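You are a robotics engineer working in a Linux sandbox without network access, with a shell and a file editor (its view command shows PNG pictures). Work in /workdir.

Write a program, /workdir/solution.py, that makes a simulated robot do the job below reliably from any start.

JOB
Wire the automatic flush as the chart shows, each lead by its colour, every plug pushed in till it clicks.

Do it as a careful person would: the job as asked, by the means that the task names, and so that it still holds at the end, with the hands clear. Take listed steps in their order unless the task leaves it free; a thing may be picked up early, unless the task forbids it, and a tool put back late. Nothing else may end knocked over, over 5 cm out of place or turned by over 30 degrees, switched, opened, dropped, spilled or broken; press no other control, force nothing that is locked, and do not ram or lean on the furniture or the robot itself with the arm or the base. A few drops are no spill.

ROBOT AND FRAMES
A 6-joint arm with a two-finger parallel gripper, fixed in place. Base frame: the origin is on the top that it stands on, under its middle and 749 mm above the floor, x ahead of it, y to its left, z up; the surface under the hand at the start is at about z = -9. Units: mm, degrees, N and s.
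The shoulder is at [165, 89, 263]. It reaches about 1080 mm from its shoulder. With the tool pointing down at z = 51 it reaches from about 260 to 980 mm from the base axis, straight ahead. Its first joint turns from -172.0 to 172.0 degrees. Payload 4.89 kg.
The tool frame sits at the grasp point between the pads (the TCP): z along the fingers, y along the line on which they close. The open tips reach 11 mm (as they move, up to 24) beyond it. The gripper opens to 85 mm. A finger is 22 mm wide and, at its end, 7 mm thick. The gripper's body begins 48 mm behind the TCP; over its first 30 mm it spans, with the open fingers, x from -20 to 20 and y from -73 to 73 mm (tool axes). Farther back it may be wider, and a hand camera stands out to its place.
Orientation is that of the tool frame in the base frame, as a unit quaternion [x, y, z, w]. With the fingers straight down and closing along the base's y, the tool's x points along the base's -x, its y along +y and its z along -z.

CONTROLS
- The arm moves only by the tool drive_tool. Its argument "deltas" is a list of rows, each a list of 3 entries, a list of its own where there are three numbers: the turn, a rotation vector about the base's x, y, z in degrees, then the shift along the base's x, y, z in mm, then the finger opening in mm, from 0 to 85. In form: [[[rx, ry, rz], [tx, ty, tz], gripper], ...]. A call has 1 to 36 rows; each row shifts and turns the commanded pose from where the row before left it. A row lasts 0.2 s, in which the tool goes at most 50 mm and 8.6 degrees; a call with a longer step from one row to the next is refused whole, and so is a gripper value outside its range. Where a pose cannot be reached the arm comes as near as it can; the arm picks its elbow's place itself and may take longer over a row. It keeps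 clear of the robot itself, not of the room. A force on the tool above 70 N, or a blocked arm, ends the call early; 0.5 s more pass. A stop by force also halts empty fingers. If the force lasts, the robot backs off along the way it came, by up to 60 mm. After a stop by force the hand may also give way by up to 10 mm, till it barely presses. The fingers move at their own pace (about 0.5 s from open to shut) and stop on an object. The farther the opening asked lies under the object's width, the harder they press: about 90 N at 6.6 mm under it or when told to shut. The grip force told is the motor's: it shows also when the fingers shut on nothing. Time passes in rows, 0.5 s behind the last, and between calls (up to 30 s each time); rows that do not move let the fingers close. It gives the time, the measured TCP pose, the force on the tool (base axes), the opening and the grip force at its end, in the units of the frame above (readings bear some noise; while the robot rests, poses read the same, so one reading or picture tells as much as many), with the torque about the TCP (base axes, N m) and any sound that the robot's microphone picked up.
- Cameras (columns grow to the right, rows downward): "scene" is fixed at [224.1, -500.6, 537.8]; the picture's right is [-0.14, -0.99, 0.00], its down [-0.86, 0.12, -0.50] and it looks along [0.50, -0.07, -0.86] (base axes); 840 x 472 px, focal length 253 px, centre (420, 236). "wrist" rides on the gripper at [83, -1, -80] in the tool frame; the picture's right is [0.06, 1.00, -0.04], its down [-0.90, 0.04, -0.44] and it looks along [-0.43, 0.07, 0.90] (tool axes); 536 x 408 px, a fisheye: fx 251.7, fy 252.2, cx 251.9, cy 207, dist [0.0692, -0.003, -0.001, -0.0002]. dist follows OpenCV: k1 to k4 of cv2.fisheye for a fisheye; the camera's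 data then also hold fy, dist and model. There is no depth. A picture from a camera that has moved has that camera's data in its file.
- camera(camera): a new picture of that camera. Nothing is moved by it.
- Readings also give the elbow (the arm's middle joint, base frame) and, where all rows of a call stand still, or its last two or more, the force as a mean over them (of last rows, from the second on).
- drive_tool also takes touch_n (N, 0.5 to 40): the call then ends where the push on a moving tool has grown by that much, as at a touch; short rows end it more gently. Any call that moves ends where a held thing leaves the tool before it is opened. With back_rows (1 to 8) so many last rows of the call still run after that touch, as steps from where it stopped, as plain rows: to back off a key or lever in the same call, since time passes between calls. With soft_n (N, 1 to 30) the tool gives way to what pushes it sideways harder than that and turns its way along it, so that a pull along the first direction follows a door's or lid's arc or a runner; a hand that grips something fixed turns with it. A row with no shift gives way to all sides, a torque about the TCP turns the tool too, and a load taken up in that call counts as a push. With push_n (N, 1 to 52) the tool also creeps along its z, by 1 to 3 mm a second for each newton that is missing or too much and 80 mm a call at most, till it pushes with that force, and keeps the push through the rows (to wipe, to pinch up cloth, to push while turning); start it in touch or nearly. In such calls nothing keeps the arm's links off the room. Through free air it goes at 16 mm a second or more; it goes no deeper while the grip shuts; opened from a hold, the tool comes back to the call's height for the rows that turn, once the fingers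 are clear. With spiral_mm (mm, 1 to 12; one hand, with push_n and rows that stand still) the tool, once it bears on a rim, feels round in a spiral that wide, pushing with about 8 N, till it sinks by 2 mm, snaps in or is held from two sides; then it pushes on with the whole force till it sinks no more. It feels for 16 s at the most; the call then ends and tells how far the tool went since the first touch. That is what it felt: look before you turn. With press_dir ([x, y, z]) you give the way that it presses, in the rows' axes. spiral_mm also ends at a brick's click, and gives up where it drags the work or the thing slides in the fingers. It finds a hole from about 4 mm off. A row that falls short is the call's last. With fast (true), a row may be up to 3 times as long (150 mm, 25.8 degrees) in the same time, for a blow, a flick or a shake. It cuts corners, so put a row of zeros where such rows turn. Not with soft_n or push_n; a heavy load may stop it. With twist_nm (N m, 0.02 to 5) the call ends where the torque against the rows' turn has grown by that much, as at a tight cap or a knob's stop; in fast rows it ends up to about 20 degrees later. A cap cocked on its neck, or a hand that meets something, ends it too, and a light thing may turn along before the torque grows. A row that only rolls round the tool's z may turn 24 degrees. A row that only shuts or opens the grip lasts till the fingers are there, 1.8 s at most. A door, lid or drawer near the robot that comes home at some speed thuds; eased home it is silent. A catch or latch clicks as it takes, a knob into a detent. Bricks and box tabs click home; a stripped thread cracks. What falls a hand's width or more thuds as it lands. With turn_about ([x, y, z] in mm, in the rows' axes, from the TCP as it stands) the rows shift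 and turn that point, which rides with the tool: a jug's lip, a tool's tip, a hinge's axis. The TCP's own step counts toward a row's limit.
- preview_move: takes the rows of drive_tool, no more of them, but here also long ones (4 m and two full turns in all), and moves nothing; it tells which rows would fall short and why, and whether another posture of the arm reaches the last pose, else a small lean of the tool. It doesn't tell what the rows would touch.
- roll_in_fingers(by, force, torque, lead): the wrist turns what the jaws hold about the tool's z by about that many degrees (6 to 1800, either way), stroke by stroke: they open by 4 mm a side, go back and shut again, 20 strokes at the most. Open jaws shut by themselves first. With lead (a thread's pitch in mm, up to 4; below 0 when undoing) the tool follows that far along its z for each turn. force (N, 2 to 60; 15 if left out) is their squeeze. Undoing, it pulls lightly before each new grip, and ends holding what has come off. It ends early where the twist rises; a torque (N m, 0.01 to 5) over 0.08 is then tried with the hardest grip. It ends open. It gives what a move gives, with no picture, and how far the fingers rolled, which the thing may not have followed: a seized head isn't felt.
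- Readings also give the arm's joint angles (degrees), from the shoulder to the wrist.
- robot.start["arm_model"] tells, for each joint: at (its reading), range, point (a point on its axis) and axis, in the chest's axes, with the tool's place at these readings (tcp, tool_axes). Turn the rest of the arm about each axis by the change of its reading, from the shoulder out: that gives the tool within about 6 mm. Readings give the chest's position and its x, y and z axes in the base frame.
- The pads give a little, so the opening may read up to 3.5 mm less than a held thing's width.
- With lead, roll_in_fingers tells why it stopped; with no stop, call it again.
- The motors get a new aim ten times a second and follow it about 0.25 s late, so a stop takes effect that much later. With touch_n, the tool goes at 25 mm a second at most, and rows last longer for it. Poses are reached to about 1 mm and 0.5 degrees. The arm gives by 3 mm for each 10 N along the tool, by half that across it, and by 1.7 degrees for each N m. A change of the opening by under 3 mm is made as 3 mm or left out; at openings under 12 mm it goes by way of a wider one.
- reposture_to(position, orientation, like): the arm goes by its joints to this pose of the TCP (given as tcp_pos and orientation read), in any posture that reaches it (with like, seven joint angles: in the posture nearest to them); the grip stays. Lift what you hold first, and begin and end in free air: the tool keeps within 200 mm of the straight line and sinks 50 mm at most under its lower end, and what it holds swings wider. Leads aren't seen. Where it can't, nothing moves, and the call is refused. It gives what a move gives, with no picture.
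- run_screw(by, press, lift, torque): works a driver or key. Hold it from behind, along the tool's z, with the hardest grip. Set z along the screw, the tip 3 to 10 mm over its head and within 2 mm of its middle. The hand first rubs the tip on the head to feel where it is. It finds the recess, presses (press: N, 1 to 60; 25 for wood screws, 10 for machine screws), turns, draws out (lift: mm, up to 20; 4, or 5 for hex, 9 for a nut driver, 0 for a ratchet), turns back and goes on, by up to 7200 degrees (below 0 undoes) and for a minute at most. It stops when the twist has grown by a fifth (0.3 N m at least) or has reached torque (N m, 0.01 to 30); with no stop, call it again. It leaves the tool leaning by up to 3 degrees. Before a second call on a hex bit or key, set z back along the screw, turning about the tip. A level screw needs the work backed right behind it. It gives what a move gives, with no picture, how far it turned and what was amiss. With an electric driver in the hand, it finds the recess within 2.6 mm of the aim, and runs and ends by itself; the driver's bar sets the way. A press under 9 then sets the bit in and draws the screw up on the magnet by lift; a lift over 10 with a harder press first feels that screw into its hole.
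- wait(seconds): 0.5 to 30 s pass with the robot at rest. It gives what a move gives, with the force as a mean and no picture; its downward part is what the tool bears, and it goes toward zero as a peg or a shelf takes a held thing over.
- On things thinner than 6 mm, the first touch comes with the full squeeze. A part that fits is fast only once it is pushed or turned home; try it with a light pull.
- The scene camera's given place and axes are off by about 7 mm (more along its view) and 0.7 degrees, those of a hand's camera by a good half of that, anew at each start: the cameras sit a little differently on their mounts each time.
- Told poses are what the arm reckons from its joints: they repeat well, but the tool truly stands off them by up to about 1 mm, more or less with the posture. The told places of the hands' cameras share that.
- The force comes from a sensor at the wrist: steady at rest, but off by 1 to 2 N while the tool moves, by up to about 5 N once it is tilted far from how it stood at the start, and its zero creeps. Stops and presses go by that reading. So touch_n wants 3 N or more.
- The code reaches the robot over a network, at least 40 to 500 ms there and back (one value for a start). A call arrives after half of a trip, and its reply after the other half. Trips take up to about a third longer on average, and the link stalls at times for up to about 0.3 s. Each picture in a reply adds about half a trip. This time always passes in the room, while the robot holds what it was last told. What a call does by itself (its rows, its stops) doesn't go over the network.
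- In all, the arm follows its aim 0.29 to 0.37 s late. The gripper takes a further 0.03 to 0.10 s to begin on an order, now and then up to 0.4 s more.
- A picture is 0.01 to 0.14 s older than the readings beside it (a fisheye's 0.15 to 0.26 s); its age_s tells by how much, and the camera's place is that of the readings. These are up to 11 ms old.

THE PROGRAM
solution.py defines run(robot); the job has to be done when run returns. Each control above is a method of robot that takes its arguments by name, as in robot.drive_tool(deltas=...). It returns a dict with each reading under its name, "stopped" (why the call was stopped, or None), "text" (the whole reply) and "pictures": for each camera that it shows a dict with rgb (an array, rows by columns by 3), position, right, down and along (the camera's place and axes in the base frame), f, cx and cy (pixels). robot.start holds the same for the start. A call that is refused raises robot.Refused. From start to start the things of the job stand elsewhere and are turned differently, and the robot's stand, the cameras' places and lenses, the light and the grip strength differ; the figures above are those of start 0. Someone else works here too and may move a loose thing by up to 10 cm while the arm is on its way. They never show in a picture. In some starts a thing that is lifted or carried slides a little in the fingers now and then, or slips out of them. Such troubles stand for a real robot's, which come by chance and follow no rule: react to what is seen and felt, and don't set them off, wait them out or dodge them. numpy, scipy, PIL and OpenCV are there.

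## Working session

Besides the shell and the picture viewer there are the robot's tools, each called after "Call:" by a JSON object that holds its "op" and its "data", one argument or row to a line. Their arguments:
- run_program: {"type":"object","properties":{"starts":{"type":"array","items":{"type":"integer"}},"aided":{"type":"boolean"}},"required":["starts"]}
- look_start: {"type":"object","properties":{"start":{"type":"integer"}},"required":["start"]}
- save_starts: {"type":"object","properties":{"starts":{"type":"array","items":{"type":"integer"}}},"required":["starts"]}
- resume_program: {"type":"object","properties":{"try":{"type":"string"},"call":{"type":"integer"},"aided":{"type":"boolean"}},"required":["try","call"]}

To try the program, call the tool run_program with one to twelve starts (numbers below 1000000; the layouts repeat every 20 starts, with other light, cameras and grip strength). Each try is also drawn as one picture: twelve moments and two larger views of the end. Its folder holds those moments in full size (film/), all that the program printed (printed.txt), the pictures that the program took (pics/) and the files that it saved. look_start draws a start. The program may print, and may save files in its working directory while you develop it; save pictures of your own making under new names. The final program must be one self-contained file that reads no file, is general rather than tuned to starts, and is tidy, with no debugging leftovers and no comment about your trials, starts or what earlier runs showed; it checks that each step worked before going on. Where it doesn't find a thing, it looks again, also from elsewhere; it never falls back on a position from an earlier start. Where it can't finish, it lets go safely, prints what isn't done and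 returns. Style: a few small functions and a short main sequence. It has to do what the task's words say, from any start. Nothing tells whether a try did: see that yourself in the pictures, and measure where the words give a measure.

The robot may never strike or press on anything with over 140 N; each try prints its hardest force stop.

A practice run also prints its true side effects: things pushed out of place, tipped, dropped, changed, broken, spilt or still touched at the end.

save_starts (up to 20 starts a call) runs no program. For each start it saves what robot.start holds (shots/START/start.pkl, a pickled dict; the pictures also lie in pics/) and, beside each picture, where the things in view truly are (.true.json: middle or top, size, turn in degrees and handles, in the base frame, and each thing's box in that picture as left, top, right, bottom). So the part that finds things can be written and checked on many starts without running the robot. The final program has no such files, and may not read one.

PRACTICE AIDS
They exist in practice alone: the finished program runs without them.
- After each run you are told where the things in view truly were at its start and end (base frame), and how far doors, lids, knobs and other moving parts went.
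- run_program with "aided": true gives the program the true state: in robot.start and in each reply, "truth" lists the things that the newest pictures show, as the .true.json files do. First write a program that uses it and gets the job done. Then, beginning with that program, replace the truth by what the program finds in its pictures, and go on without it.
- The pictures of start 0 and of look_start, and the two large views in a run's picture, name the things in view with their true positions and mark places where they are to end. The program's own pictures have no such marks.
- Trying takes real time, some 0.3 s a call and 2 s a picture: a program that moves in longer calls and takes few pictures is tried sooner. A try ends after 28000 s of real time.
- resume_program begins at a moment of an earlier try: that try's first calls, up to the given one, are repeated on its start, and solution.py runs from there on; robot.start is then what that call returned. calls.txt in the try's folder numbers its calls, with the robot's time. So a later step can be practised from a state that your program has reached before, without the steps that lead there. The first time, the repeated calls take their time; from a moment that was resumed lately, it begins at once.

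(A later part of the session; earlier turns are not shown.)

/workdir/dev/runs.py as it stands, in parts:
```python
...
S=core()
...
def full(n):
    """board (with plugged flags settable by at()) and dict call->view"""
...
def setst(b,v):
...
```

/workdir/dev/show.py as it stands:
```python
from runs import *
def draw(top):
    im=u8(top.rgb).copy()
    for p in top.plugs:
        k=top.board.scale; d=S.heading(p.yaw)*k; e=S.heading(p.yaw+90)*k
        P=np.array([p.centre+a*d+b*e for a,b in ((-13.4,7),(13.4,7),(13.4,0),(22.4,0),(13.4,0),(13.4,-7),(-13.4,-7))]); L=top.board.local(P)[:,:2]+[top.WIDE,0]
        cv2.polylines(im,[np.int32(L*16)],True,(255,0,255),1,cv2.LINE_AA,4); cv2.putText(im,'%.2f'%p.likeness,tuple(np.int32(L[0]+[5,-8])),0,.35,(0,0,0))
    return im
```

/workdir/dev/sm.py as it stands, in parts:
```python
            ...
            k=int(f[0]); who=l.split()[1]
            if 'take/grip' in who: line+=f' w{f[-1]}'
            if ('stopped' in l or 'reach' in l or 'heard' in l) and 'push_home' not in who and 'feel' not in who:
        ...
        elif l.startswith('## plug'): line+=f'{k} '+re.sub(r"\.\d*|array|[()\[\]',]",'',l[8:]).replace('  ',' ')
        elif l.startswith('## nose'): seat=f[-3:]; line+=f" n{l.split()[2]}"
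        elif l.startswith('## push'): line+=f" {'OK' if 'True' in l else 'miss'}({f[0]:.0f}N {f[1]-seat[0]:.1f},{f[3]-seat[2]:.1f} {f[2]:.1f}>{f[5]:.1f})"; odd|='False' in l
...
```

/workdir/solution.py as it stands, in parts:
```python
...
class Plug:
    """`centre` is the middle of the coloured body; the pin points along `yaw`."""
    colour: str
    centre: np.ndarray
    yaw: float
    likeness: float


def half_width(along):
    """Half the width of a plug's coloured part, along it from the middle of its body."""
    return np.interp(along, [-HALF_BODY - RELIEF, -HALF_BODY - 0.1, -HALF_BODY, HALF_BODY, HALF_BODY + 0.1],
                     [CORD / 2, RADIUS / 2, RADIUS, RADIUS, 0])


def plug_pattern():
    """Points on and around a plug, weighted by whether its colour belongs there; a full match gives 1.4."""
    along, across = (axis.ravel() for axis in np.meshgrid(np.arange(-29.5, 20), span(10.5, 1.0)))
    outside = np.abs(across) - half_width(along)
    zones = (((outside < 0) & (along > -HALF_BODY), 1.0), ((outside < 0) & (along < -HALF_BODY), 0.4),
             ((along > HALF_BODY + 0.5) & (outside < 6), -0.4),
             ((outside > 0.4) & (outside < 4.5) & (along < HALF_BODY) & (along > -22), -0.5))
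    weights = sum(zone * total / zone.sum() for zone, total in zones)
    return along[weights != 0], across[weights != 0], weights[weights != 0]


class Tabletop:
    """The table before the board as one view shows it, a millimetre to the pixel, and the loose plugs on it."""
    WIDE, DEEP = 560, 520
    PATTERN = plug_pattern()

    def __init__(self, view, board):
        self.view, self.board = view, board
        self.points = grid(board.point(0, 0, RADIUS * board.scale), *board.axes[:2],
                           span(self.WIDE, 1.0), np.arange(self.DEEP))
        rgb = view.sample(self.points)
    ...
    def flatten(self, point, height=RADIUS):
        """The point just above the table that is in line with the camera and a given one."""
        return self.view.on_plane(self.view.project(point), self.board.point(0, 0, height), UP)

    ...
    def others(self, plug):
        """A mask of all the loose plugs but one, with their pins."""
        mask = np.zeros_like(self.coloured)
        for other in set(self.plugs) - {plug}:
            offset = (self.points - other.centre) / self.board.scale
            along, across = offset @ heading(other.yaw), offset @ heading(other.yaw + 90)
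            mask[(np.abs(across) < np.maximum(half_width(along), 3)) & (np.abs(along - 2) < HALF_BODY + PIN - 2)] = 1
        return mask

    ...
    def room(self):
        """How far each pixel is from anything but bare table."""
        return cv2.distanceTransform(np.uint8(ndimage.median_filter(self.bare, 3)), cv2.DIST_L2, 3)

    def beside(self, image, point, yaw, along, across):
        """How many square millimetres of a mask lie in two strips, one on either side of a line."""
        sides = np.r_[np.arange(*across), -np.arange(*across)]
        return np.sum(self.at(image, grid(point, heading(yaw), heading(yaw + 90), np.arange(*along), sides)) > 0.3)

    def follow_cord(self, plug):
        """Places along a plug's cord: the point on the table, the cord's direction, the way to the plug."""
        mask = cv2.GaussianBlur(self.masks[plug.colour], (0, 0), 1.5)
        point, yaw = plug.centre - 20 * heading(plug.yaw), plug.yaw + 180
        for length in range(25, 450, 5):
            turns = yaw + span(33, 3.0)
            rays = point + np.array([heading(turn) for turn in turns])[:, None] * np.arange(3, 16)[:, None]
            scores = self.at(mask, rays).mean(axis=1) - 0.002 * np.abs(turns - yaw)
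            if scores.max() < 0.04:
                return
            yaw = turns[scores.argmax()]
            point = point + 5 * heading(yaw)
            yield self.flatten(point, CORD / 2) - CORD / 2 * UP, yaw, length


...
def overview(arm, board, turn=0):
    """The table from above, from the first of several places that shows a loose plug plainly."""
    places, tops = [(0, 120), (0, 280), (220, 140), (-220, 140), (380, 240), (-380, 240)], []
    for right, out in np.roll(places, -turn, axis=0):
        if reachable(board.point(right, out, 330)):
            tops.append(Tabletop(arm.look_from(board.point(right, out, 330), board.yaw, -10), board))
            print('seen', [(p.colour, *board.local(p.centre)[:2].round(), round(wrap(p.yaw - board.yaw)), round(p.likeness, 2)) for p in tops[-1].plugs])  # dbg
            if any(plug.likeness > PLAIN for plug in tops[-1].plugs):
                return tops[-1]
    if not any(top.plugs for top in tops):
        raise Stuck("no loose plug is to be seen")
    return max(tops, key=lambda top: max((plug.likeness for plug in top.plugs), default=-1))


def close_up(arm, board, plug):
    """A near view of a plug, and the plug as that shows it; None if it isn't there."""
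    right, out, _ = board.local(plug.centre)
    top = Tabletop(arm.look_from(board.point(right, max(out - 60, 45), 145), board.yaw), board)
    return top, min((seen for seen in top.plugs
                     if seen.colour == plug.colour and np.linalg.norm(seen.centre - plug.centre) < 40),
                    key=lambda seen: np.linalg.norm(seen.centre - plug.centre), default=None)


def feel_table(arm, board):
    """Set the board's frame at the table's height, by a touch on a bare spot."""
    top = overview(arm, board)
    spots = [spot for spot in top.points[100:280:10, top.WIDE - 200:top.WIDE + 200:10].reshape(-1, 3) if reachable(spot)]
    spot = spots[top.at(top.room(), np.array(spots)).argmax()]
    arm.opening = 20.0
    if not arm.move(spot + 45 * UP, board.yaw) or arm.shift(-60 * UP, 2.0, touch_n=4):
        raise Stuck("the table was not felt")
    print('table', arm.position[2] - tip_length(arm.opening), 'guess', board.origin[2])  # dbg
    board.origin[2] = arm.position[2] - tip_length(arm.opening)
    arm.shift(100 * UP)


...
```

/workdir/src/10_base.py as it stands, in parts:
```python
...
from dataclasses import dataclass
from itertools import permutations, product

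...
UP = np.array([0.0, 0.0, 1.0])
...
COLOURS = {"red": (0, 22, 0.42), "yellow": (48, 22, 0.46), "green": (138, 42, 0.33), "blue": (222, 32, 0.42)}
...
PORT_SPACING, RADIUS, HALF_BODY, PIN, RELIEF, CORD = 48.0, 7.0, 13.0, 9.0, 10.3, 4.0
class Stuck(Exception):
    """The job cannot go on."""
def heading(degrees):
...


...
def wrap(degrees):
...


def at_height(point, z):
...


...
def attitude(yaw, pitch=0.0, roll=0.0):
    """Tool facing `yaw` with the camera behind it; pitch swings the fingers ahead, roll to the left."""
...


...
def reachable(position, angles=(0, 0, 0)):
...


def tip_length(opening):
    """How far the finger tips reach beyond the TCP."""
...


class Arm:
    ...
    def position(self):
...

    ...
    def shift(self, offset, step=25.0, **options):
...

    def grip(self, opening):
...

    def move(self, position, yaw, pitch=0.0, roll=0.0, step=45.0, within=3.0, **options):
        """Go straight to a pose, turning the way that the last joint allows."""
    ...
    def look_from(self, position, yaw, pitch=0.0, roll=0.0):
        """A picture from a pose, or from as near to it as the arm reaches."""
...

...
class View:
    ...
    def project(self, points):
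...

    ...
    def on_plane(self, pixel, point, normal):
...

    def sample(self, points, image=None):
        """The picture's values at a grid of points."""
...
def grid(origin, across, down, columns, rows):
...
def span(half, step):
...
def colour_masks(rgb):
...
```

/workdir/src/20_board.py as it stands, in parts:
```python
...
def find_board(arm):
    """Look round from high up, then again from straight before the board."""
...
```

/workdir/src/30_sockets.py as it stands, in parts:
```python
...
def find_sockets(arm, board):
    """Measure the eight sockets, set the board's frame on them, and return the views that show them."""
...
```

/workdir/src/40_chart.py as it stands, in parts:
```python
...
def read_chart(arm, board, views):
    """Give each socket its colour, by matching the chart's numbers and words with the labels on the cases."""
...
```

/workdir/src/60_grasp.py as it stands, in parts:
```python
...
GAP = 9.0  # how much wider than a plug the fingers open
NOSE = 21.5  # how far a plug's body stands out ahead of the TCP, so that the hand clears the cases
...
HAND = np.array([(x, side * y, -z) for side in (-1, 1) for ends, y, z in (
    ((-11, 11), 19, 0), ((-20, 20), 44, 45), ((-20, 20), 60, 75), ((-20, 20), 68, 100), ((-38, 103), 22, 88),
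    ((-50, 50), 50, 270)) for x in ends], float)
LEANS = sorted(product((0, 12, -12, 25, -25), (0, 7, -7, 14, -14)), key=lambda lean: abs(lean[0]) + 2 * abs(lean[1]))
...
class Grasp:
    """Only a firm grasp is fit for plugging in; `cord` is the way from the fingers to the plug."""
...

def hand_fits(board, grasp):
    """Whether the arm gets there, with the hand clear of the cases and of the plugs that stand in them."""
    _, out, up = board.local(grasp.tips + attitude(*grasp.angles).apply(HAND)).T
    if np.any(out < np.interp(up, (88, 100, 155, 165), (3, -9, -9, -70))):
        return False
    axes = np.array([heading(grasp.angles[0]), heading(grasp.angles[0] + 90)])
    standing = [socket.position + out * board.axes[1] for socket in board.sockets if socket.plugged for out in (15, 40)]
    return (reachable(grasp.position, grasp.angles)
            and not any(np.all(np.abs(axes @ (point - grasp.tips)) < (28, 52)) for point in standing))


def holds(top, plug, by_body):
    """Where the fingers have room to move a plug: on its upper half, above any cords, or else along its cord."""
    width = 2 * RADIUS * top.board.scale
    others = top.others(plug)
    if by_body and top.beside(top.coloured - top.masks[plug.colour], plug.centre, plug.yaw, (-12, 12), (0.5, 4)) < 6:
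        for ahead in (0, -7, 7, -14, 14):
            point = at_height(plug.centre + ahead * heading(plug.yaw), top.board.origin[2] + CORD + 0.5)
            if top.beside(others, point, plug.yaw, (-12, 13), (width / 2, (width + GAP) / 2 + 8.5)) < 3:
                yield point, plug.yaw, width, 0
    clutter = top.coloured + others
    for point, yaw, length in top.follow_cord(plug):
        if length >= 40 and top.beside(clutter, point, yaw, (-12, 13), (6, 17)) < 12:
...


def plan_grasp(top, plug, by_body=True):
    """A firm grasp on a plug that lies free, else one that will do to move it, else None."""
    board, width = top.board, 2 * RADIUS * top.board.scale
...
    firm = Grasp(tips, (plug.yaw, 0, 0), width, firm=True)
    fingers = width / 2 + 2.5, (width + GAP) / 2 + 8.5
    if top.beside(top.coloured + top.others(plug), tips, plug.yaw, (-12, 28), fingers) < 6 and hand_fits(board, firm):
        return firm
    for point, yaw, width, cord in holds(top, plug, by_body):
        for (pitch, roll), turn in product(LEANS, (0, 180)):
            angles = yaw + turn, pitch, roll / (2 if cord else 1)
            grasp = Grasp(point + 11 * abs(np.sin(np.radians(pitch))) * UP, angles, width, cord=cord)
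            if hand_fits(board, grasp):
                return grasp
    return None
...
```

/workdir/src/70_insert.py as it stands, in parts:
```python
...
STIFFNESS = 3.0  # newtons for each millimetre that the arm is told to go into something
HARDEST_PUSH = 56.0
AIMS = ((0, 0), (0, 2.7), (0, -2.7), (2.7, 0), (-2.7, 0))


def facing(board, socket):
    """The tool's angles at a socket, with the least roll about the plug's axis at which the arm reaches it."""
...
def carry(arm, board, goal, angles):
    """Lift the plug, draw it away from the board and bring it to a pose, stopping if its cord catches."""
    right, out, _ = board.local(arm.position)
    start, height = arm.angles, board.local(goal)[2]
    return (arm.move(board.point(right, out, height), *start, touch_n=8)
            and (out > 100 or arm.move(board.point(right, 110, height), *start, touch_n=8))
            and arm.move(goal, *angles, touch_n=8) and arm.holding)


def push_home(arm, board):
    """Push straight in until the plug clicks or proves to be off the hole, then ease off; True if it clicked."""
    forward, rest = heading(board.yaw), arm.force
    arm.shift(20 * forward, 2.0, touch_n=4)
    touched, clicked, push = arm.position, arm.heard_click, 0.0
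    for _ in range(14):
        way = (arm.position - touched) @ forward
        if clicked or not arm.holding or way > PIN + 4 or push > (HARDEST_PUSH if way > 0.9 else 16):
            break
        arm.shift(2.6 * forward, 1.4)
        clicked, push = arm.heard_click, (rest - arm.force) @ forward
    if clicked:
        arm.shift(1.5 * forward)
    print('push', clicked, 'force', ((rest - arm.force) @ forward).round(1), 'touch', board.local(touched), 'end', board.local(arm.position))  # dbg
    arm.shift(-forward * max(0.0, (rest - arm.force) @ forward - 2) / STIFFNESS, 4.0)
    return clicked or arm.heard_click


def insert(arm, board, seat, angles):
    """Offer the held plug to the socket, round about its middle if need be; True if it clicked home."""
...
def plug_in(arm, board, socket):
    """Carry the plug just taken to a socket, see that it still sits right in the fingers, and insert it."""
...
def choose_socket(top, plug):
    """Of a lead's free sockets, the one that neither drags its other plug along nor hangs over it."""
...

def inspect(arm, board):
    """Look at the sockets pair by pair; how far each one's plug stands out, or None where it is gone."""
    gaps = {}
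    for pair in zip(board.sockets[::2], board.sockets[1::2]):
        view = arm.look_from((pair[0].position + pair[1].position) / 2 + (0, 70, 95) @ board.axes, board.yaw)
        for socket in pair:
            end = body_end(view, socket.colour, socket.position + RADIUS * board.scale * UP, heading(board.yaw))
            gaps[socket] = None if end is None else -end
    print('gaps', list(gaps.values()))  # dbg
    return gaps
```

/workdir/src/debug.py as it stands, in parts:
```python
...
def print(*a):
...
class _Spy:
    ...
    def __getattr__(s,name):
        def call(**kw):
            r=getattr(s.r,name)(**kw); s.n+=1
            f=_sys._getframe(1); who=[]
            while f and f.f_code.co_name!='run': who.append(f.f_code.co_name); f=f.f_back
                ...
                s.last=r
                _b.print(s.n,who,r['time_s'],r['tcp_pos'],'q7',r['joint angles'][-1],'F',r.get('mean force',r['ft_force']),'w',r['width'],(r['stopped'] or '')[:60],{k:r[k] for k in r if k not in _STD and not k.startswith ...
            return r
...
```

View /workdir/pics/a.jpg

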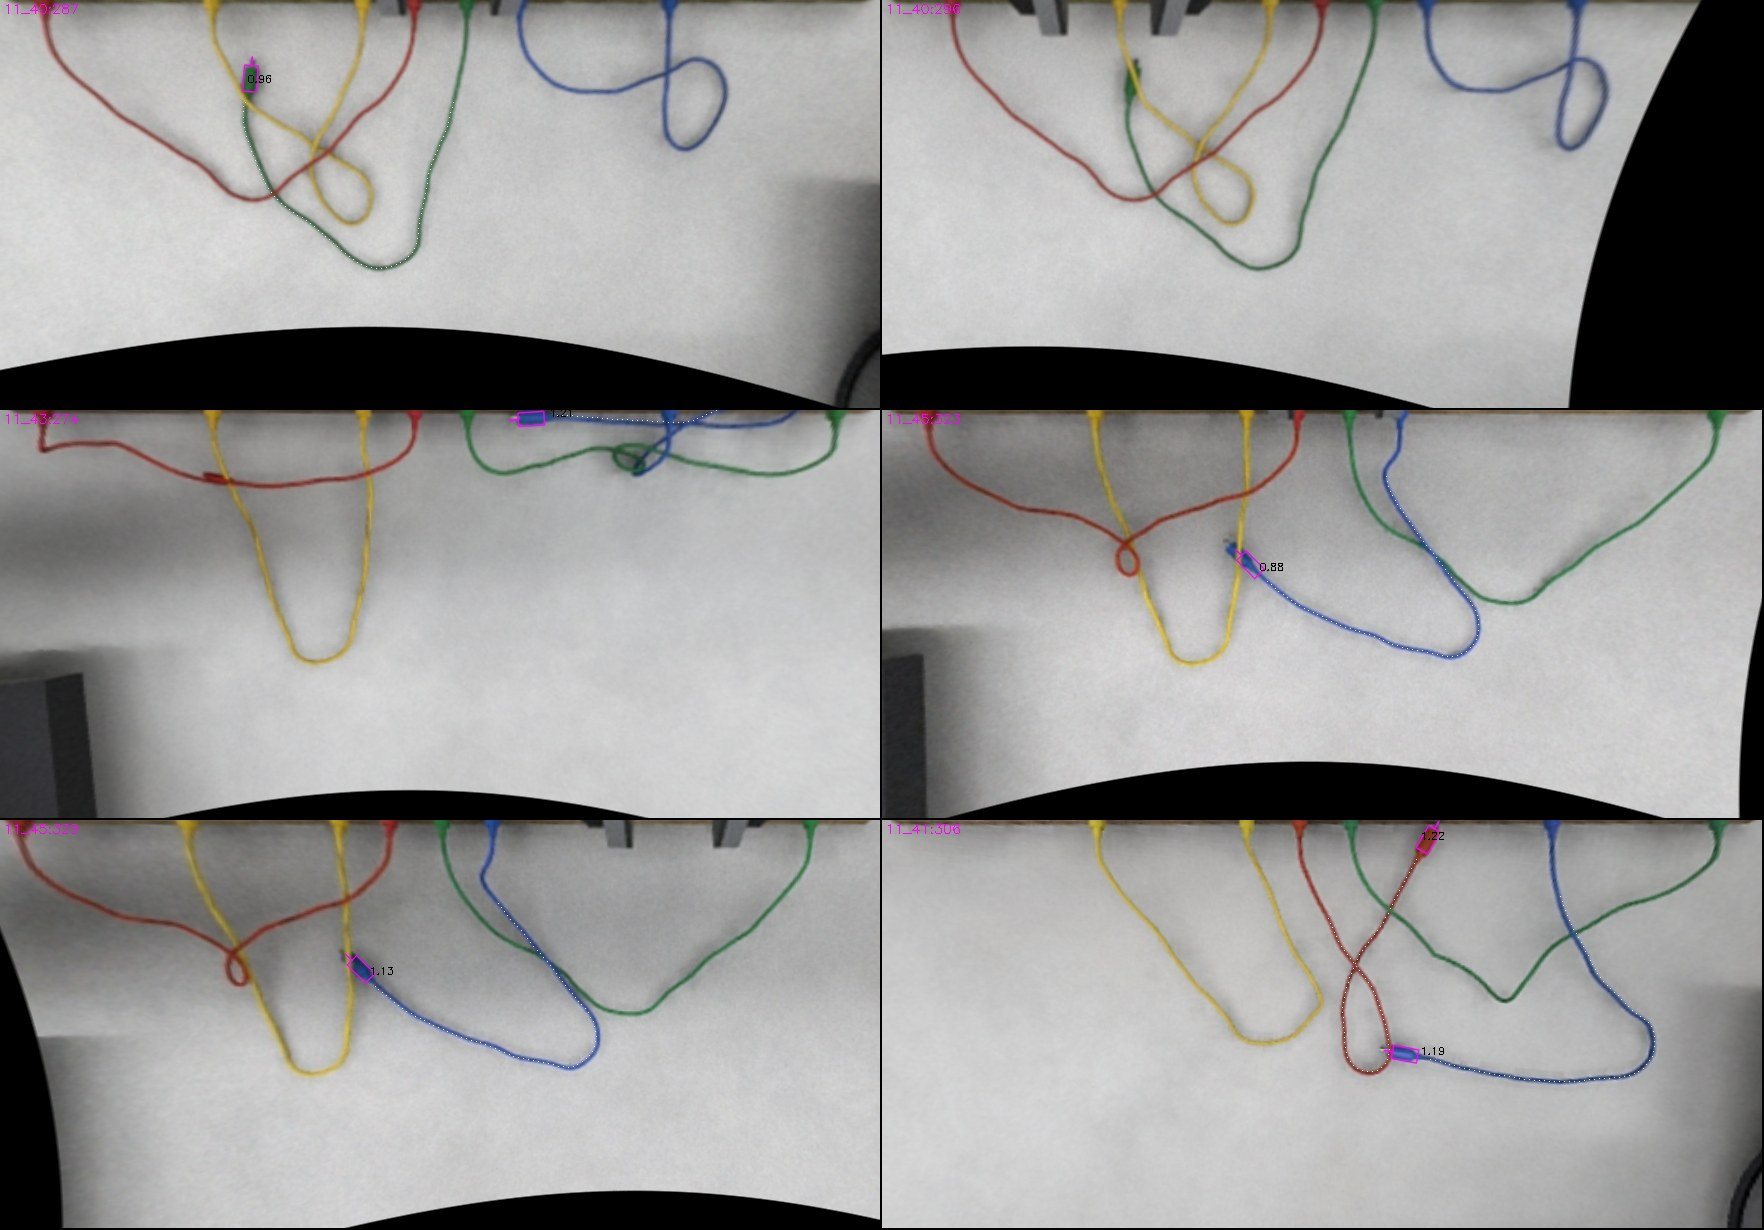

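```bash
cd /workdir && cat > src/50_leads.py <<'E'
# ---------------------------------------------------------------- the leads on the table

PLAIN = 1.1  # the likeness from which on a plug's outline is beyond doubt


@dataclass(eq=False)
class Plug:
    """`centre` is the middle of the coloured body; the pin points along `yaw`."""
    colour: str
    centre: np.ndarray
    yaw: float
    likeness: float = 0.0


def half_width(along):
    """Half the width of a plug's coloured part, along it from the middle of its body."""
    return np.interp(along, [-HALF_BODY - RELIEF, -HALF_BODY - 0.1, -HALF_BODY, HALF_BODY, HALF_BODY + 0.1],
                     [CORD / 2, RADIUS / 2, RADIUS, RADIUS, 0])


@cache
def plug_pattern():
    """Points on and around a plug, weighted by whether its colour belongs there; a full match gives 1.4."""
    along, across = (axis.ravel() for axis in np.meshgrid(np.arange(-29.5, 20), span(10.5, 1.0)))
    outside = np.abs(across) - half_width(along)
    zones = (((outside < 0) & (along > -HALF_BODY), 1.0), ((outside < 0) & (along < -HALF_BODY), 0.4),
             ((along > HALF_BODY + 0.5) & (outside < 6), -0.4),
             ((outside > 0.4) & (outside < 4.5) & (along < HALF_BODY) & (along > -22), -0.5))
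    weights = sum(zone * total / zone.sum() for zone, total in zones)
    return np.c_[along, across][weights != 0], weights[weights != 0]


def likeness(colour_at, centres, yaw, scale):
    """How much like a plug the colour looks around each centre."""
    shape, weights = plug_pattern()
    return colour_at(centres[:, None] + scale * shape @ [heading(yaw), heading(yaw + 90)]) @ weights


def free_sockets(board, colour=None):
    return [socket for socket in board.sockets if not socket.plugged and colour in (None, socket.colour)]


def used_sockets(board, colour=None):
    return [socket for socket in board.sockets if socket.plugged and colour in (None, socket.colour)]


class Tabletop:
    """The table before the board as one view shows it, a millimetre to the pixel, and the loose plugs on it."""
    WIDE, DEEP = 560, 520

    def __init__(self, view, board):
        self.view, self.board = view, board
        self.points = grid(board.point(0, 0, RADIUS), *board.axes[:2], span(self.WIDE, 1.0), np.arange(self.DEEP))
        rgb = view.sample(self.points)
        self.rgb = rgb  # dbg
        self.masks = colour_masks(rgb)
        self.coloured = sum(self.masks.values())
        self.bare = (self.coloured < 0.3) & (rgb.mean(axis=2) > 0.4)
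        for mask in self.masks.values():
            mask[:3] = 0
            bulky = cv2.erode(np.uint8(mask > 0.3), np.ones((31, 31)))
            mask[cv2.dilate(bulky, np.ones((65, 65))) > 0] = 0
        self.plugs = [plug for colour in COLOURS if free_sockets(board, colour) for plug in self.find_plugs(colour)]

    def at(self, image, points):
        local = self.board.local(points)
        return ndimage.map_coordinates(image, [local[..., 1], local[..., 0] + self.WIDE], np.float32, order=1)

    def flatten(self, point, height=RADIUS):
        """The point just above the table that is in line with the camera and a given one."""
        return self.view.on_plane(self.view.project(point), self.board.point(0, 0, height), UP)

    def bridged(self, colour):
        """A colour's mask, carried on under the cords that cross it."""
        mask = self.masks[colour]
        crossed = cv2.dilate(self.coloured - mask, np.ones((5, 5))) > 0.3
        disc = cv2.getStructuringElement(cv2.MORPH_ELLIPSE, (15, 15))
        return np.where(crossed, cv2.morphologyEx(mask, cv2.MORPH_CLOSE, disc), mask)

    def find_plugs(self, colour):
        mask, board, plugs = self.bridged(colour), self.board, []
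        match = partial(likeness, partial(self.at, mask), scale=board.scale)
        seeds = self.points[::2, ::2][cv2.blur(mask, (9, 9))[::2, ::2] > 0.72]
        for socket, out in product(used_sockets(board, colour), range(0, 60, 8)):
            seeds = seeds[np.linalg.norm(seeds - self.flatten(socket.position + out * board.axes[1]), axis=1) > 14]
        seeds, yaws = seeds[::len(seeds) // 1500 + 1], np.arange(0.0, 360.0, 10.0)
        scores = np.array([match(seeds, yaw) for yaw in yaws])
        while len(plugs) < len(free_sockets(board, colour)) and scores.max(initial=0) > 0.85:
            turn, seed = np.unravel_index(scores.argmax(), scores.shape)
            near = grid(seeds[seed], *board.axes[:2], span(2, 0.4), span(2, 0.4)).reshape(-1, 3)
            turns = yaws[turn] + span(9, 1.0)
            fine = np.array([match(near, yaw) for yaw in turns])
            weights = np.exp((fine - fine.max()) / 0.005)
            centre, yaw = np.average(near, 0, weights.sum(axis=0)), np.average(turns, 0, weights.sum(axis=1))
            plugs.append(Plug(colour, centre, yaw, fine.max()))
            scores[:, (np.abs((seeds - centre) @ heading(yaw)) < 22)
                   & (np.abs((seeds - centre) @ heading(yaw + 90)) < 9)] = 0
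        return plugs

    def follow_cord(self, plug):
        """Places along a plug's cord: the point on the table, the cord's direction, the way to the plug."""
        mask = cv2.GaussianBlur(self.masks[plug.colour], (0, 0), 1.5)
        point, yaw = plug.centre - 20 * heading(plug.yaw), plug.yaw + 180
        for length in range(25, 450, 5):
            turns = yaw + span(33, 3.0)
            rays = point + np.array([heading(turn) for turn in turns])[:, None] * np.arange(3, 16)[:, None]
            scores = self.at(mask, rays).mean(axis=1) - 0.002 * np.abs(turns - yaw)
            if scores.max() < 0.04:
                return
            yaw = turns[scores.argmax()]
            point = point + 5 * heading(yaw)
            yield self.flatten(point, CORD / 2) - CORD / 2 * UP, yaw, length

    def cord_ends(self):
        """Where the cords of half-plugged leads are lost from sight, in place of their hidden plugs."""
        board = self.board
        for socket in used_sockets(board):
            if free_sockets(board, socket.colour):
                start = Plug(socket.colour, self.flatten(socket.position + 25 * board.axes[1]), board.yaw)
                for point, yaw, _ in list(self.follow_cord(start))[20:][-1:]:
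                    yield Plug(socket.colour, self.flatten(point + CORD / 2 * UP), yaw)

    def others(self, plug):
        """A mask of all the loose plugs but one, with their pins."""
        mask = np.zeros_like(self.coloured)
        for other in set(self.plugs) - {plug}:
            offset = (self.points - other.centre) / self.board.scale
            along, across = offset @ heading(other.yaw), offset @ heading(other.yaw + 90)
            mask[(np.abs(across) < np.maximum(half_width(along), 3)) & (np.abs(along - 2) < HALF_BODY + PIN - 2)] = 1
        return mask

    def tethered(self, but=None):
        """A mask of the leads that hang from a socket."""
        return sum((self.masks[colour] for colour in COLOURS if colour != but and used_sockets(self.board, colour)),
                   np.zeros_like(self.coloured))

    def room(self):
        """How far each pixel is from anything but bare table."""
        return cv2.distanceTransform(np.uint8(ndimage.median_filter(self.bare, 3)), cv2.DIST_L2, 3)

    def beside(self, image, point, yaw, along, across):
        """How many square millimetres of a mask lie in two strips, one on either side of a line."""
        sides = np.r_[np.arange(*across), -np.arange(*across)]
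        return np.sum(self.at(image, grid(point, heading(yaw), heading(yaw + 90), np.arange(*along), sides)) > 0.3)


def overview(arm, board, turn=0):
    """The table from above, from the first of several places that shows a loose plug plainly."""
    places, tops = [(0, 120), (0, 280), (220, 120), (-220, 120), (380, 240), (-380, 240)], []
    for right, out in np.roll(places, -turn, axis=0):
        if reachable(board.point(right, out, 330)):
            top = Tabletop(arm.look_from(board.point(right, out, 330), board.yaw, -10), board)
            print('seen', [(p.colour, *board.local(p.centre)[:2].round(), round(wrap(p.yaw - board.yaw)), round(p.likeness, 2)) for p in top.plugs])  # dbg
            if any(plug.likeness > PLAIN for plug in top.plugs):
                return top
            top.plugs = top.plugs or list(top.cord_ends())
            tops.append(top)
    if not tops:
        raise Stuck("the table before the board is out of reach")
    return max(tops, key=lambda top: max((plug.likeness for plug in top.plugs), default=-1))


def close_up(arm, board, plug):
    """A near view of a plug, and the plug as that shows it; None if it isn't there."""
    right, out, _ = board.local(plug.centre)
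    top = Tabletop(arm.look_from(board.point(right, max(out - 55, 45), 145), board.yaw), board)
    return top, min((seen for seen in top.plugs
                     if seen.colour == plug.colour and np.linalg.norm(seen.centre - plug.centre) < 40),
                    key=lambda seen: np.linalg.norm(seen.centre - plug.centre), default=None)


def feel_table(arm, board):
    """Set the board's frame at the table's height, by a touch on a bare spot."""
    top = overview(arm, board)
    spots = np.array(list(filter(reachable, top.points[100:280:10, 360:-360:10].reshape(-1, 3))))
    spot = spots[top.at(top.room(), spots).argmax()]
    arm.opening = 20.0
    if not arm.move(spot + 45 * UP, board.yaw) or arm.shift(-60 * UP, 2.0, touch_n=4):
        raise Stuck("the table was not felt")
    print('table', arm.position[2] - tip_length(arm.opening), 'guess', board.origin[2])  # dbg
    board.origin[2] = arm.position[2] - tip_length(arm.opening)
    arm.shift(100 * UP)


E
python - <<'E'
s=open('/workdir/src/10_base.py').read()
s=s.replace("from itertools","from functools import cache, partial\nfrom itertools")
open('/workdir/src/10_base.py','w').write(s)
s=open('/workdir/src/60_grasp.py').read()
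s=s[:s.index('def hand_fits')]+'''def hand_fits(board, grasp):
    """Whether the arm gets there, with the hand clear of the cases and of the plugs that stand in them."""
    _, out, up = board.local(grasp.tips + attitude(*grasp.angles).apply(HAND)).T
    if np.any(out < np.interp(up, (88, 100, 155, 165), (3, -9, -9, -70))):
        return False
    axes = np.array([heading(grasp.angles[0]), heading(grasp.angles[0] + 90)])
    standing = [socket.position + out * board.axes[1] for socket in used_sockets(board) for out in (15, 40)]
    return (reachable(grasp.position, grasp.angles)
            and not any(np.all(np.abs(axes @ (point - grasp.tips)) < (28, 52)) for point in standing))


def firm_grasp(top, plug):
    """An upright grasp, deep on the plug's body; None unless the plug lies free."""
    board, width = top.board, 2 * RADIUS * top.board.scale
    tips = at_height(plug.centre - (NOSE - HALF_BODY * board.scale) * heading(plug.yaw), board.origin[2] + 1.6)
    grasp = Grasp(tips, (plug.yaw, 0, 0), width, firm=True)
    clutter = top.beside(top.coloured + top.others(plug), tips, plug.yaw, (-12, 28), (width / 2 + 2.5, width / 2 + 13))
    return grasp if clutter < 6 and hand_fits(board, grasp) else None


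def holds(top, plug, least_cord):
    """Where the fingers have room: on the plug's upper half, above any loose cords, and then along its cord."""
    width, others = 2 * RADIUS * top.board.scale, top.others(plug)
    covered = top.beside(top.coloured - top.masks[plug.colour], plug.centre, plug.yaw, (-12, 12), (0.5, 4))
    fenced = top.beside(top.tethered(), plug.centre, plug.yaw, (-25, 15), (width / 2 + 3, width / 2 + 14))
    for ahead in (0, -7, 7, -13, 13) if covered < 6 and fenced < 12 and not least_cord else ():
        point = at_height(plug.centre + ahead * heading(plug.yaw), top.board.origin[2] + CORD + 0.3)
        if top.beside(others, point, plug.yaw, (-12, 13), (width / 2, width / 2 + 13)) < 3:
            yield point, plug.yaw, width, 0
    clutter = top.coloured + others
    for point, yaw, length in top.follow_cord(plug):
        if length >= max(40, least_cord) and top.beside(clutter, point, yaw, (-12, 13), (6, 17)) < 12:
            yield point + 0.3 * UP, yaw + 180, CORD, length


def loose_grasp(top, plug, least_cord=0):
    """A grasp that will do to move a plug, leaning the hand if need be; None if there is none."""
    for point, yaw, width, cord in holds(top, plug, least_cord):
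        for (pitch, roll), turn in product(LEANS, (0, 180)):
            angles = yaw + turn, pitch, roll / (2 if cord or abs(pitch) > 20 else 1)
            grasp = Grasp(point + 11 * abs(np.sin(np.radians(pitch))) * UP, angles, width, cord=cord)
            if hand_fits(top.board, grasp):
                return grasp
    return None


def take(arm, grasp):
    """Lower the open fingers with care and shut them; True if they hold something of the right width."""
    arm.opening, goal = max(grasp.width + GAP, 17.0), grasp.position
    if (arm.move(goal + 120 * UP, *grasp.angles) and arm.move(goal + 70 * UP, *grasp.angles)
            and arm.move(goal + 20 * UP, *grasp.angles, within=1.5, touch_n=5)):
        arm.move(goal, *grasp.angles, step=2.5, within=1.2, touch_n=4)
    slack = 1.3 if grasp.firm else 4.0
    return abs(arm.position[2] - goal[2]) < slack and abs(arm.grip(0.0) - grasp.width) < slack and arm.holding


def free_place(top, plug, grasp):
    """Where to bring the TCP so that the plug, which trails behind the fingers, comes to lie in the open."""
    board, hand = top.board, grasp.position - at_height(grasp.tips, top.points[0, 0, 2])
    places = top.points[130:390:12, 130:-130:12].reshape(-1, 3)
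    ways = np.linalg.norm(places - plug.centre, axis=1) + 1e-6
    ends = plug.centre + (places - plug.centre) * np.clip(1 - grasp.cord / ways, 0, 1)[:, None]
    crossed = top.at(top.tethered(but=plug.colour), np.linspace(grasp.tips, places, 150)).max(axis=0)
    room = top.room()
    merit = (np.minimum(top.at(room, ends), 40) + np.minimum(top.at(room, places), 25) - 20 * crossed
             + np.minimum(board.local(ends)[:, 1], 130) - 0.06 * ways
             + [1000 * reachable(place + hand, grasp.angles) for place in places])
    for socket in used_sockets(board, plug.colour):
        merit -= 2 * np.clip(np.linalg.norm(places - socket.position, axis=1) + grasp.cord - 400, 0, None)
    return places[merit.argmax()] + hand


def lay_down(arm, place, angles):
    """Lift what the fingers hold over the hanging cords to a place, or as far as it will go, and lower it there."""
    if arm.move(at_height(arm.position, place[2] + 60), *arm.angles, touch_n=5):
        arm.move(place + 60 * UP, *angles, touch_n=5)
    if arm.holding and arm.move(at_height(arm.position, place[2] + 12), *arm.angles, touch_n=5):
        arm.move(at_height(arm.position, place[2] + 1), *arm.angles, step=2.5, touch_n=4)


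def let_go(arm, board):
    """Open the fingers and rise with care; where a cord hangs on to them, give it slack and tip it off."""
    arm.grip(2 * RADIUS * board.scale + GAP)
    for swing in (0, 70, -70, 0):
        if arm.shift(UP * (300 - board.local(arm.position)[2]), touch_n=5):
            return
        right, out, up = board.local(arm.position)
        arm.move(board.point(right, max(out - 50, 90), max(up - 40, 110)), board.yaw + swing, 25, touch_n=12)
    raise Stuck("a cord has caught on the hand")


'''
open('/workdir/src/60_grasp.py','w').write(s)

s=open('/workdir/src/70_insert.py').read()
s=s.replace("touch_n=8","touch_n=7")
s=s.replace('''        arm.shift(2.6 * forward, 1.4)
''','''        sideways = arm.force - rest + ((rest - arm.force) @ forward) * forward
        arm.shift(2.6 * forward + 0.6 * sideways / STIFFNESS, 2.0)
''').replace("Push straight in until the plug clicks or proves to be off the hole, then ease off; True if it clicked.","Push in, yielding sideways, until the plug clicks or proves to be off the hole; True if it clicked.")
s=s[:s.index('def inspect')]+'''def standing_out(arm, board, socket):
    """By how much the plug in a socket stands out, from a picture; None if there is no plug."""
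    gaps = np.arange(-3, 14, 0.5)
    centres = socket.position + np.outer(gaps + HALF_BODY * board.scale, board.axes[1])
    found = []
    for aside in (0, 45, -45):
        view = arm.look_from(socket.position + (aside, 25, 125) @ board.axes, *facing(board, socket))
        scores = likeness(lambda at: colour_masks(view.sample(at))[socket.colour], centres, board.yaw, board.scale)
        print('gap', board.sockets.index(socket), gaps[scores.argmax()], scores.max().round(2))  # dbg
        if scores.max() > 0.7:
            found.append(gaps[scores > scores.max() - 0.03].mean())
            if found[-1] < LOOSE:
                break
    return min(found, default=None)


def check_sockets(arm, board):
    """Look at every socket: note those that are empty, and push home any plug that hangs in one."""
    for socket in board.sockets:
        gap = standing_out(arm, board, socket)
        socket.plugged = socket.plugged and gap is not None and gap < LOOSE
        if gap is not None and not socket.plugged:
            angles = facing(board, socket)
            tips = socket.position + attitude(*angles).apply([NOSE + gap, 0, 6])
            grasp = Grasp(tips, angles, 2 * RADIUS * board.scale, firm=True)
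            socket.plugged = take(arm, grasp) and push_home(arm, board)
            if arm.holding and not socket.plugged:
                socket.plugged = insert(arm, board, grasp.position - gap * board.axes[1], angles)
            if arm.holding and not socket.plugged:
                lay_down(arm, board.point(0.8 * board.local(tips)[0], 160, 26), (board.yaw, 0, 0))
            let_go(arm, board)
    arm.shift(UP * (300 - board.local(arm.position)[2]))


'''
s=s.replace("HARDEST_PUSH = 56.0\n","HARDEST_PUSH = 56.0\nLOOSE = 3.5  # a plug that stands out by this much is not home\n")
open('/workdir/src/70_insert.py','w').write(s)
E
cat > src/80_main.py <<'E'
# ---------------------------------------------------------------- the job

def next_plug(top, setbacks):
    """First a lead that is begun, then plugs that lie against the board, then the nearest that lies free."""
    def effort(plug):
        out = top.board.local(plug.centre)[1]
        hindrance = 0 if firm_grasp(top, plug) else 1000 if not loose_grasp(top, plug) else 90 if out > 70 else -200
        return (out + hindrance - 500 * len(used_sockets(top.board, plug.colour))
                + 80 * setbacks[plug.colour] + 150 * (plug.likeness < PLAIN))
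    return min(top.plugs, key=effort)


def handle_plug(arm, board, top, plug, setbacks):
    """Plug one plug in, or else lay it where it is easier to take; True if it went in."""
    socket, least_cord = choose_socket(top, plug), (0, 0, 40, 0, 90)[setbacks % 5]
    near, seen = close_up(arm, board, plug)
    grasp = seen and (firm_grasp(near, seen) or loose_grasp(near, seen, least_cord))
    if not grasp and (seen or setbacks):
        grasp = loose_grasp(top, plug, max(40, least_cord))
    print('plug', seen and (seen.colour, board.local(seen.centre)[:2], wrap(seen.yaw - board.yaw), int(100 * seen.likeness)), grasp and (grasp.angles[1:], grasp.firm, grasp.cord), 'to', board.sockets.index(socket))  # dbg
    if not grasp:
        return False
    if take(arm, grasp):
        socket.plugged = grasp.firm and plug_in(arm, board, socket)
        if arm.holding and not socket.plugged:
            lay_down(arm, free_place(top, plug, grasp), (arm.angles[0], *grasp.angles[1:]))
    let_go(arm, board)
    return socket.plugged


def wire(arm, board):
    _pickle.dump({**vars(board), 'sockets': [vars(s) for s in board.sockets], 'mount': arm.mount_error}, open('board.pkl', 'wb'))  # dbg
    setbacks = dict.fromkeys(COLOURS, 0)
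    for _ in range(22):
        top = overview(arm, board, max(0, sum(setbacks.values()) - 5))
        if top.plugs:
            plug = next_plug(top, setbacks)
            setbacks[plug.colour] += 1
            if handle_plug(arm, board, top, plug, setbacks[plug.colour] - 1):
                setbacks = dict.fromkeys(COLOURS, 0)
            print('RESULT', plug.colour, not setbacks[plug.colour], ''.join(str(int(s.plugged)) for s in board.sockets), arm.state['time_s'])  # dbg
        if not free_sockets(board) or not any(plug.likeness > PLAIN for plug in top.plugs):
            check_sockets(arm, board)
        if not free_sockets(board):
            return
    raise Stuck("some plugs would not go in")


def run(robot):
    arm = Arm(robot)
    try:
        board = find_board(arm)
        read_chart(arm, board, find_sockets(arm, board))
        feel_table(arm, board)
        wire(arm, board)
        print("All eight plugs have clicked home.")
    except (Stuck, robot.Refused) as reason:
        print("The wiring is not done:", reason)
E
sed -i "s/'w',r\['width'\]/'T',r['torque'] if 'push' in who else '','w',r['width']/" src/debug.py
sed -i "s/line+=f' w{f\[-1\]}'/line+=' w'+l.split(' w ')[1].split()[0]/; s/        elif l.startswith('## nose')/        elif l.startswith('## gap'): line+=f' {f[0]:.0f}:{f[1]}\/{f[2]}'\n&/" dev/sm.py
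./build.sh; cd dev; cat > t8.py <<'E'
from show import *
for n,ks in (('11_40',(287,296,305)),('11_45',(323,329,332)),('11_43',(50,274)),('11_41',(50,184,187,306,309))):
    b,V=full(n)
    for k in ks:
        k=max(x for x in V if x<=k); v=V[k]; setst(b,v); t=S.Tabletop(v,b)
        print(n,k,[(p.colour,b.local(p.centre)[:2].round()) for p in t.cord_ends()],end=' ')
        if t.plugs:
            p=S.next_plug(t,dict.fromkeys(S.COLOURS,0)); g=S.firm_grasp(t,p) or S.loose_grasp(t,p)
            print(p.colour,b.local(p.centre)[:2].round(),round(p.likeness,2),g and (g.firm,g.cord,g.angles[1:],b.local(S.free_place(t,p,g)).round()),end='')
        print()
    v=list(V.values())[-1]
    gaps=np.arange(-3,14,.5)
    for s in b.sockets:
        sc=S.likeness(lambda at:S.colour_masks(v.sample(at))[s.colour],s.position+np.outer(gaps+13*b.scale,b.axes[1]),b.yaw,b.scale); print((gaps[sc>sc.max()-.03].mean().round(1),sc.max().round(2)),end='')
    print()
E
python t8.py
```

```text
11_40 287 [('green', array([-163.,  198.]))] green [-190.   78.] 0.96 (False, 50, (0, 0.0), array([-154.,  298.,   25.]))
11_40 296 [('green', array([-175.,  182.]))] 
11_40 305 [('green', array([ -9., 190.]))] green [-190.   79.] 1.11 (False, 40, (0, 0.0), array([-274.,  130.,   25.]))
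(-2.8, 0.74)(-2.5, 1.1)(-2.8, 1.09)(-2.5, 1.05)(-2.2, 0.98)(-2.8, 0.54)(5.2, 0.0)(5.2, 0.0)
11_45 323 [('blue', array([-24., 195.]))] blue [-84. 144.] 1.03 (False, 40, (0, 0.0), array([ 14., 130.,  25.]))
11_45 329 [('blue', array([-12., 201.]))] blue [-79. 149.] 1.13 (False, 40, (0, 0.0), array([ 14., 130.,  25.]))
11_45 332 [('blue', array([136., 182.]))] blue [-84. 144.] 1.23 (False, 40, (0, 0.0), array([ 14., 130.,  25.]))
(9.2, 0.61)(-2.8, 1.01)(-3.0, 1.07)(9.2, 0.82)(-2.8, 1.08)(-2.8, 1.01)(5.2, 0.0)(5.2, 0.0)
11_43 50 [] blue [93.  8.] 1.19 (False, 280, (0, 0.0), array([278., 382.,  25.]))
11_43 274 [] blue [91.  7.] 1.27 None
(5.2, 0.0)(5.2, 0.0)(-2.8, 0.96)(-2.8, 1.1)(-2.8, 1.22)(2.8, 0.0)(-1.2, 0.79)(-2.0, 0.92)
11_41 50 [] yellow [-14.  22.] 1.22 (False, 290, (0, 0.0), array([-214.,  382.,   25.]))
11_41 184 [('yellow', array([132., 166.])), ('blue', array([162., 186.]))] yellow [227. 133.] 1.24 (False, 155, (0, 0.0), array([-154.,  142.,   25.]))
11_41 187 [('blue', array([170., 192.]))] yellow [227. 132.] 1.27 (False, 155, (0, 0.0), array([-166.,  142.,   25.]))
11_41 306 [('red', array([ 59., 107.])), ('blue', array([151., 250.]))] red [106.  20.] 1.22 (False, 0, (25, 0.0), array([177., 139.,  31.]))
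11_41 309 [('red', array([ 57., 205.])), ('blue', array([286., 254.]))] red [105.  19.] 1.25 (False, 0, (25, 0.0), array([177., 139.,  31.]))
(5.2, 0.0)(5.2, 0.0)(5.2, 0.0)(-2.8, 0.46)(-2.2, 0.92)(-2.5, 0.94)(-2.2, 0.9)(-2.5, 1.21)
```

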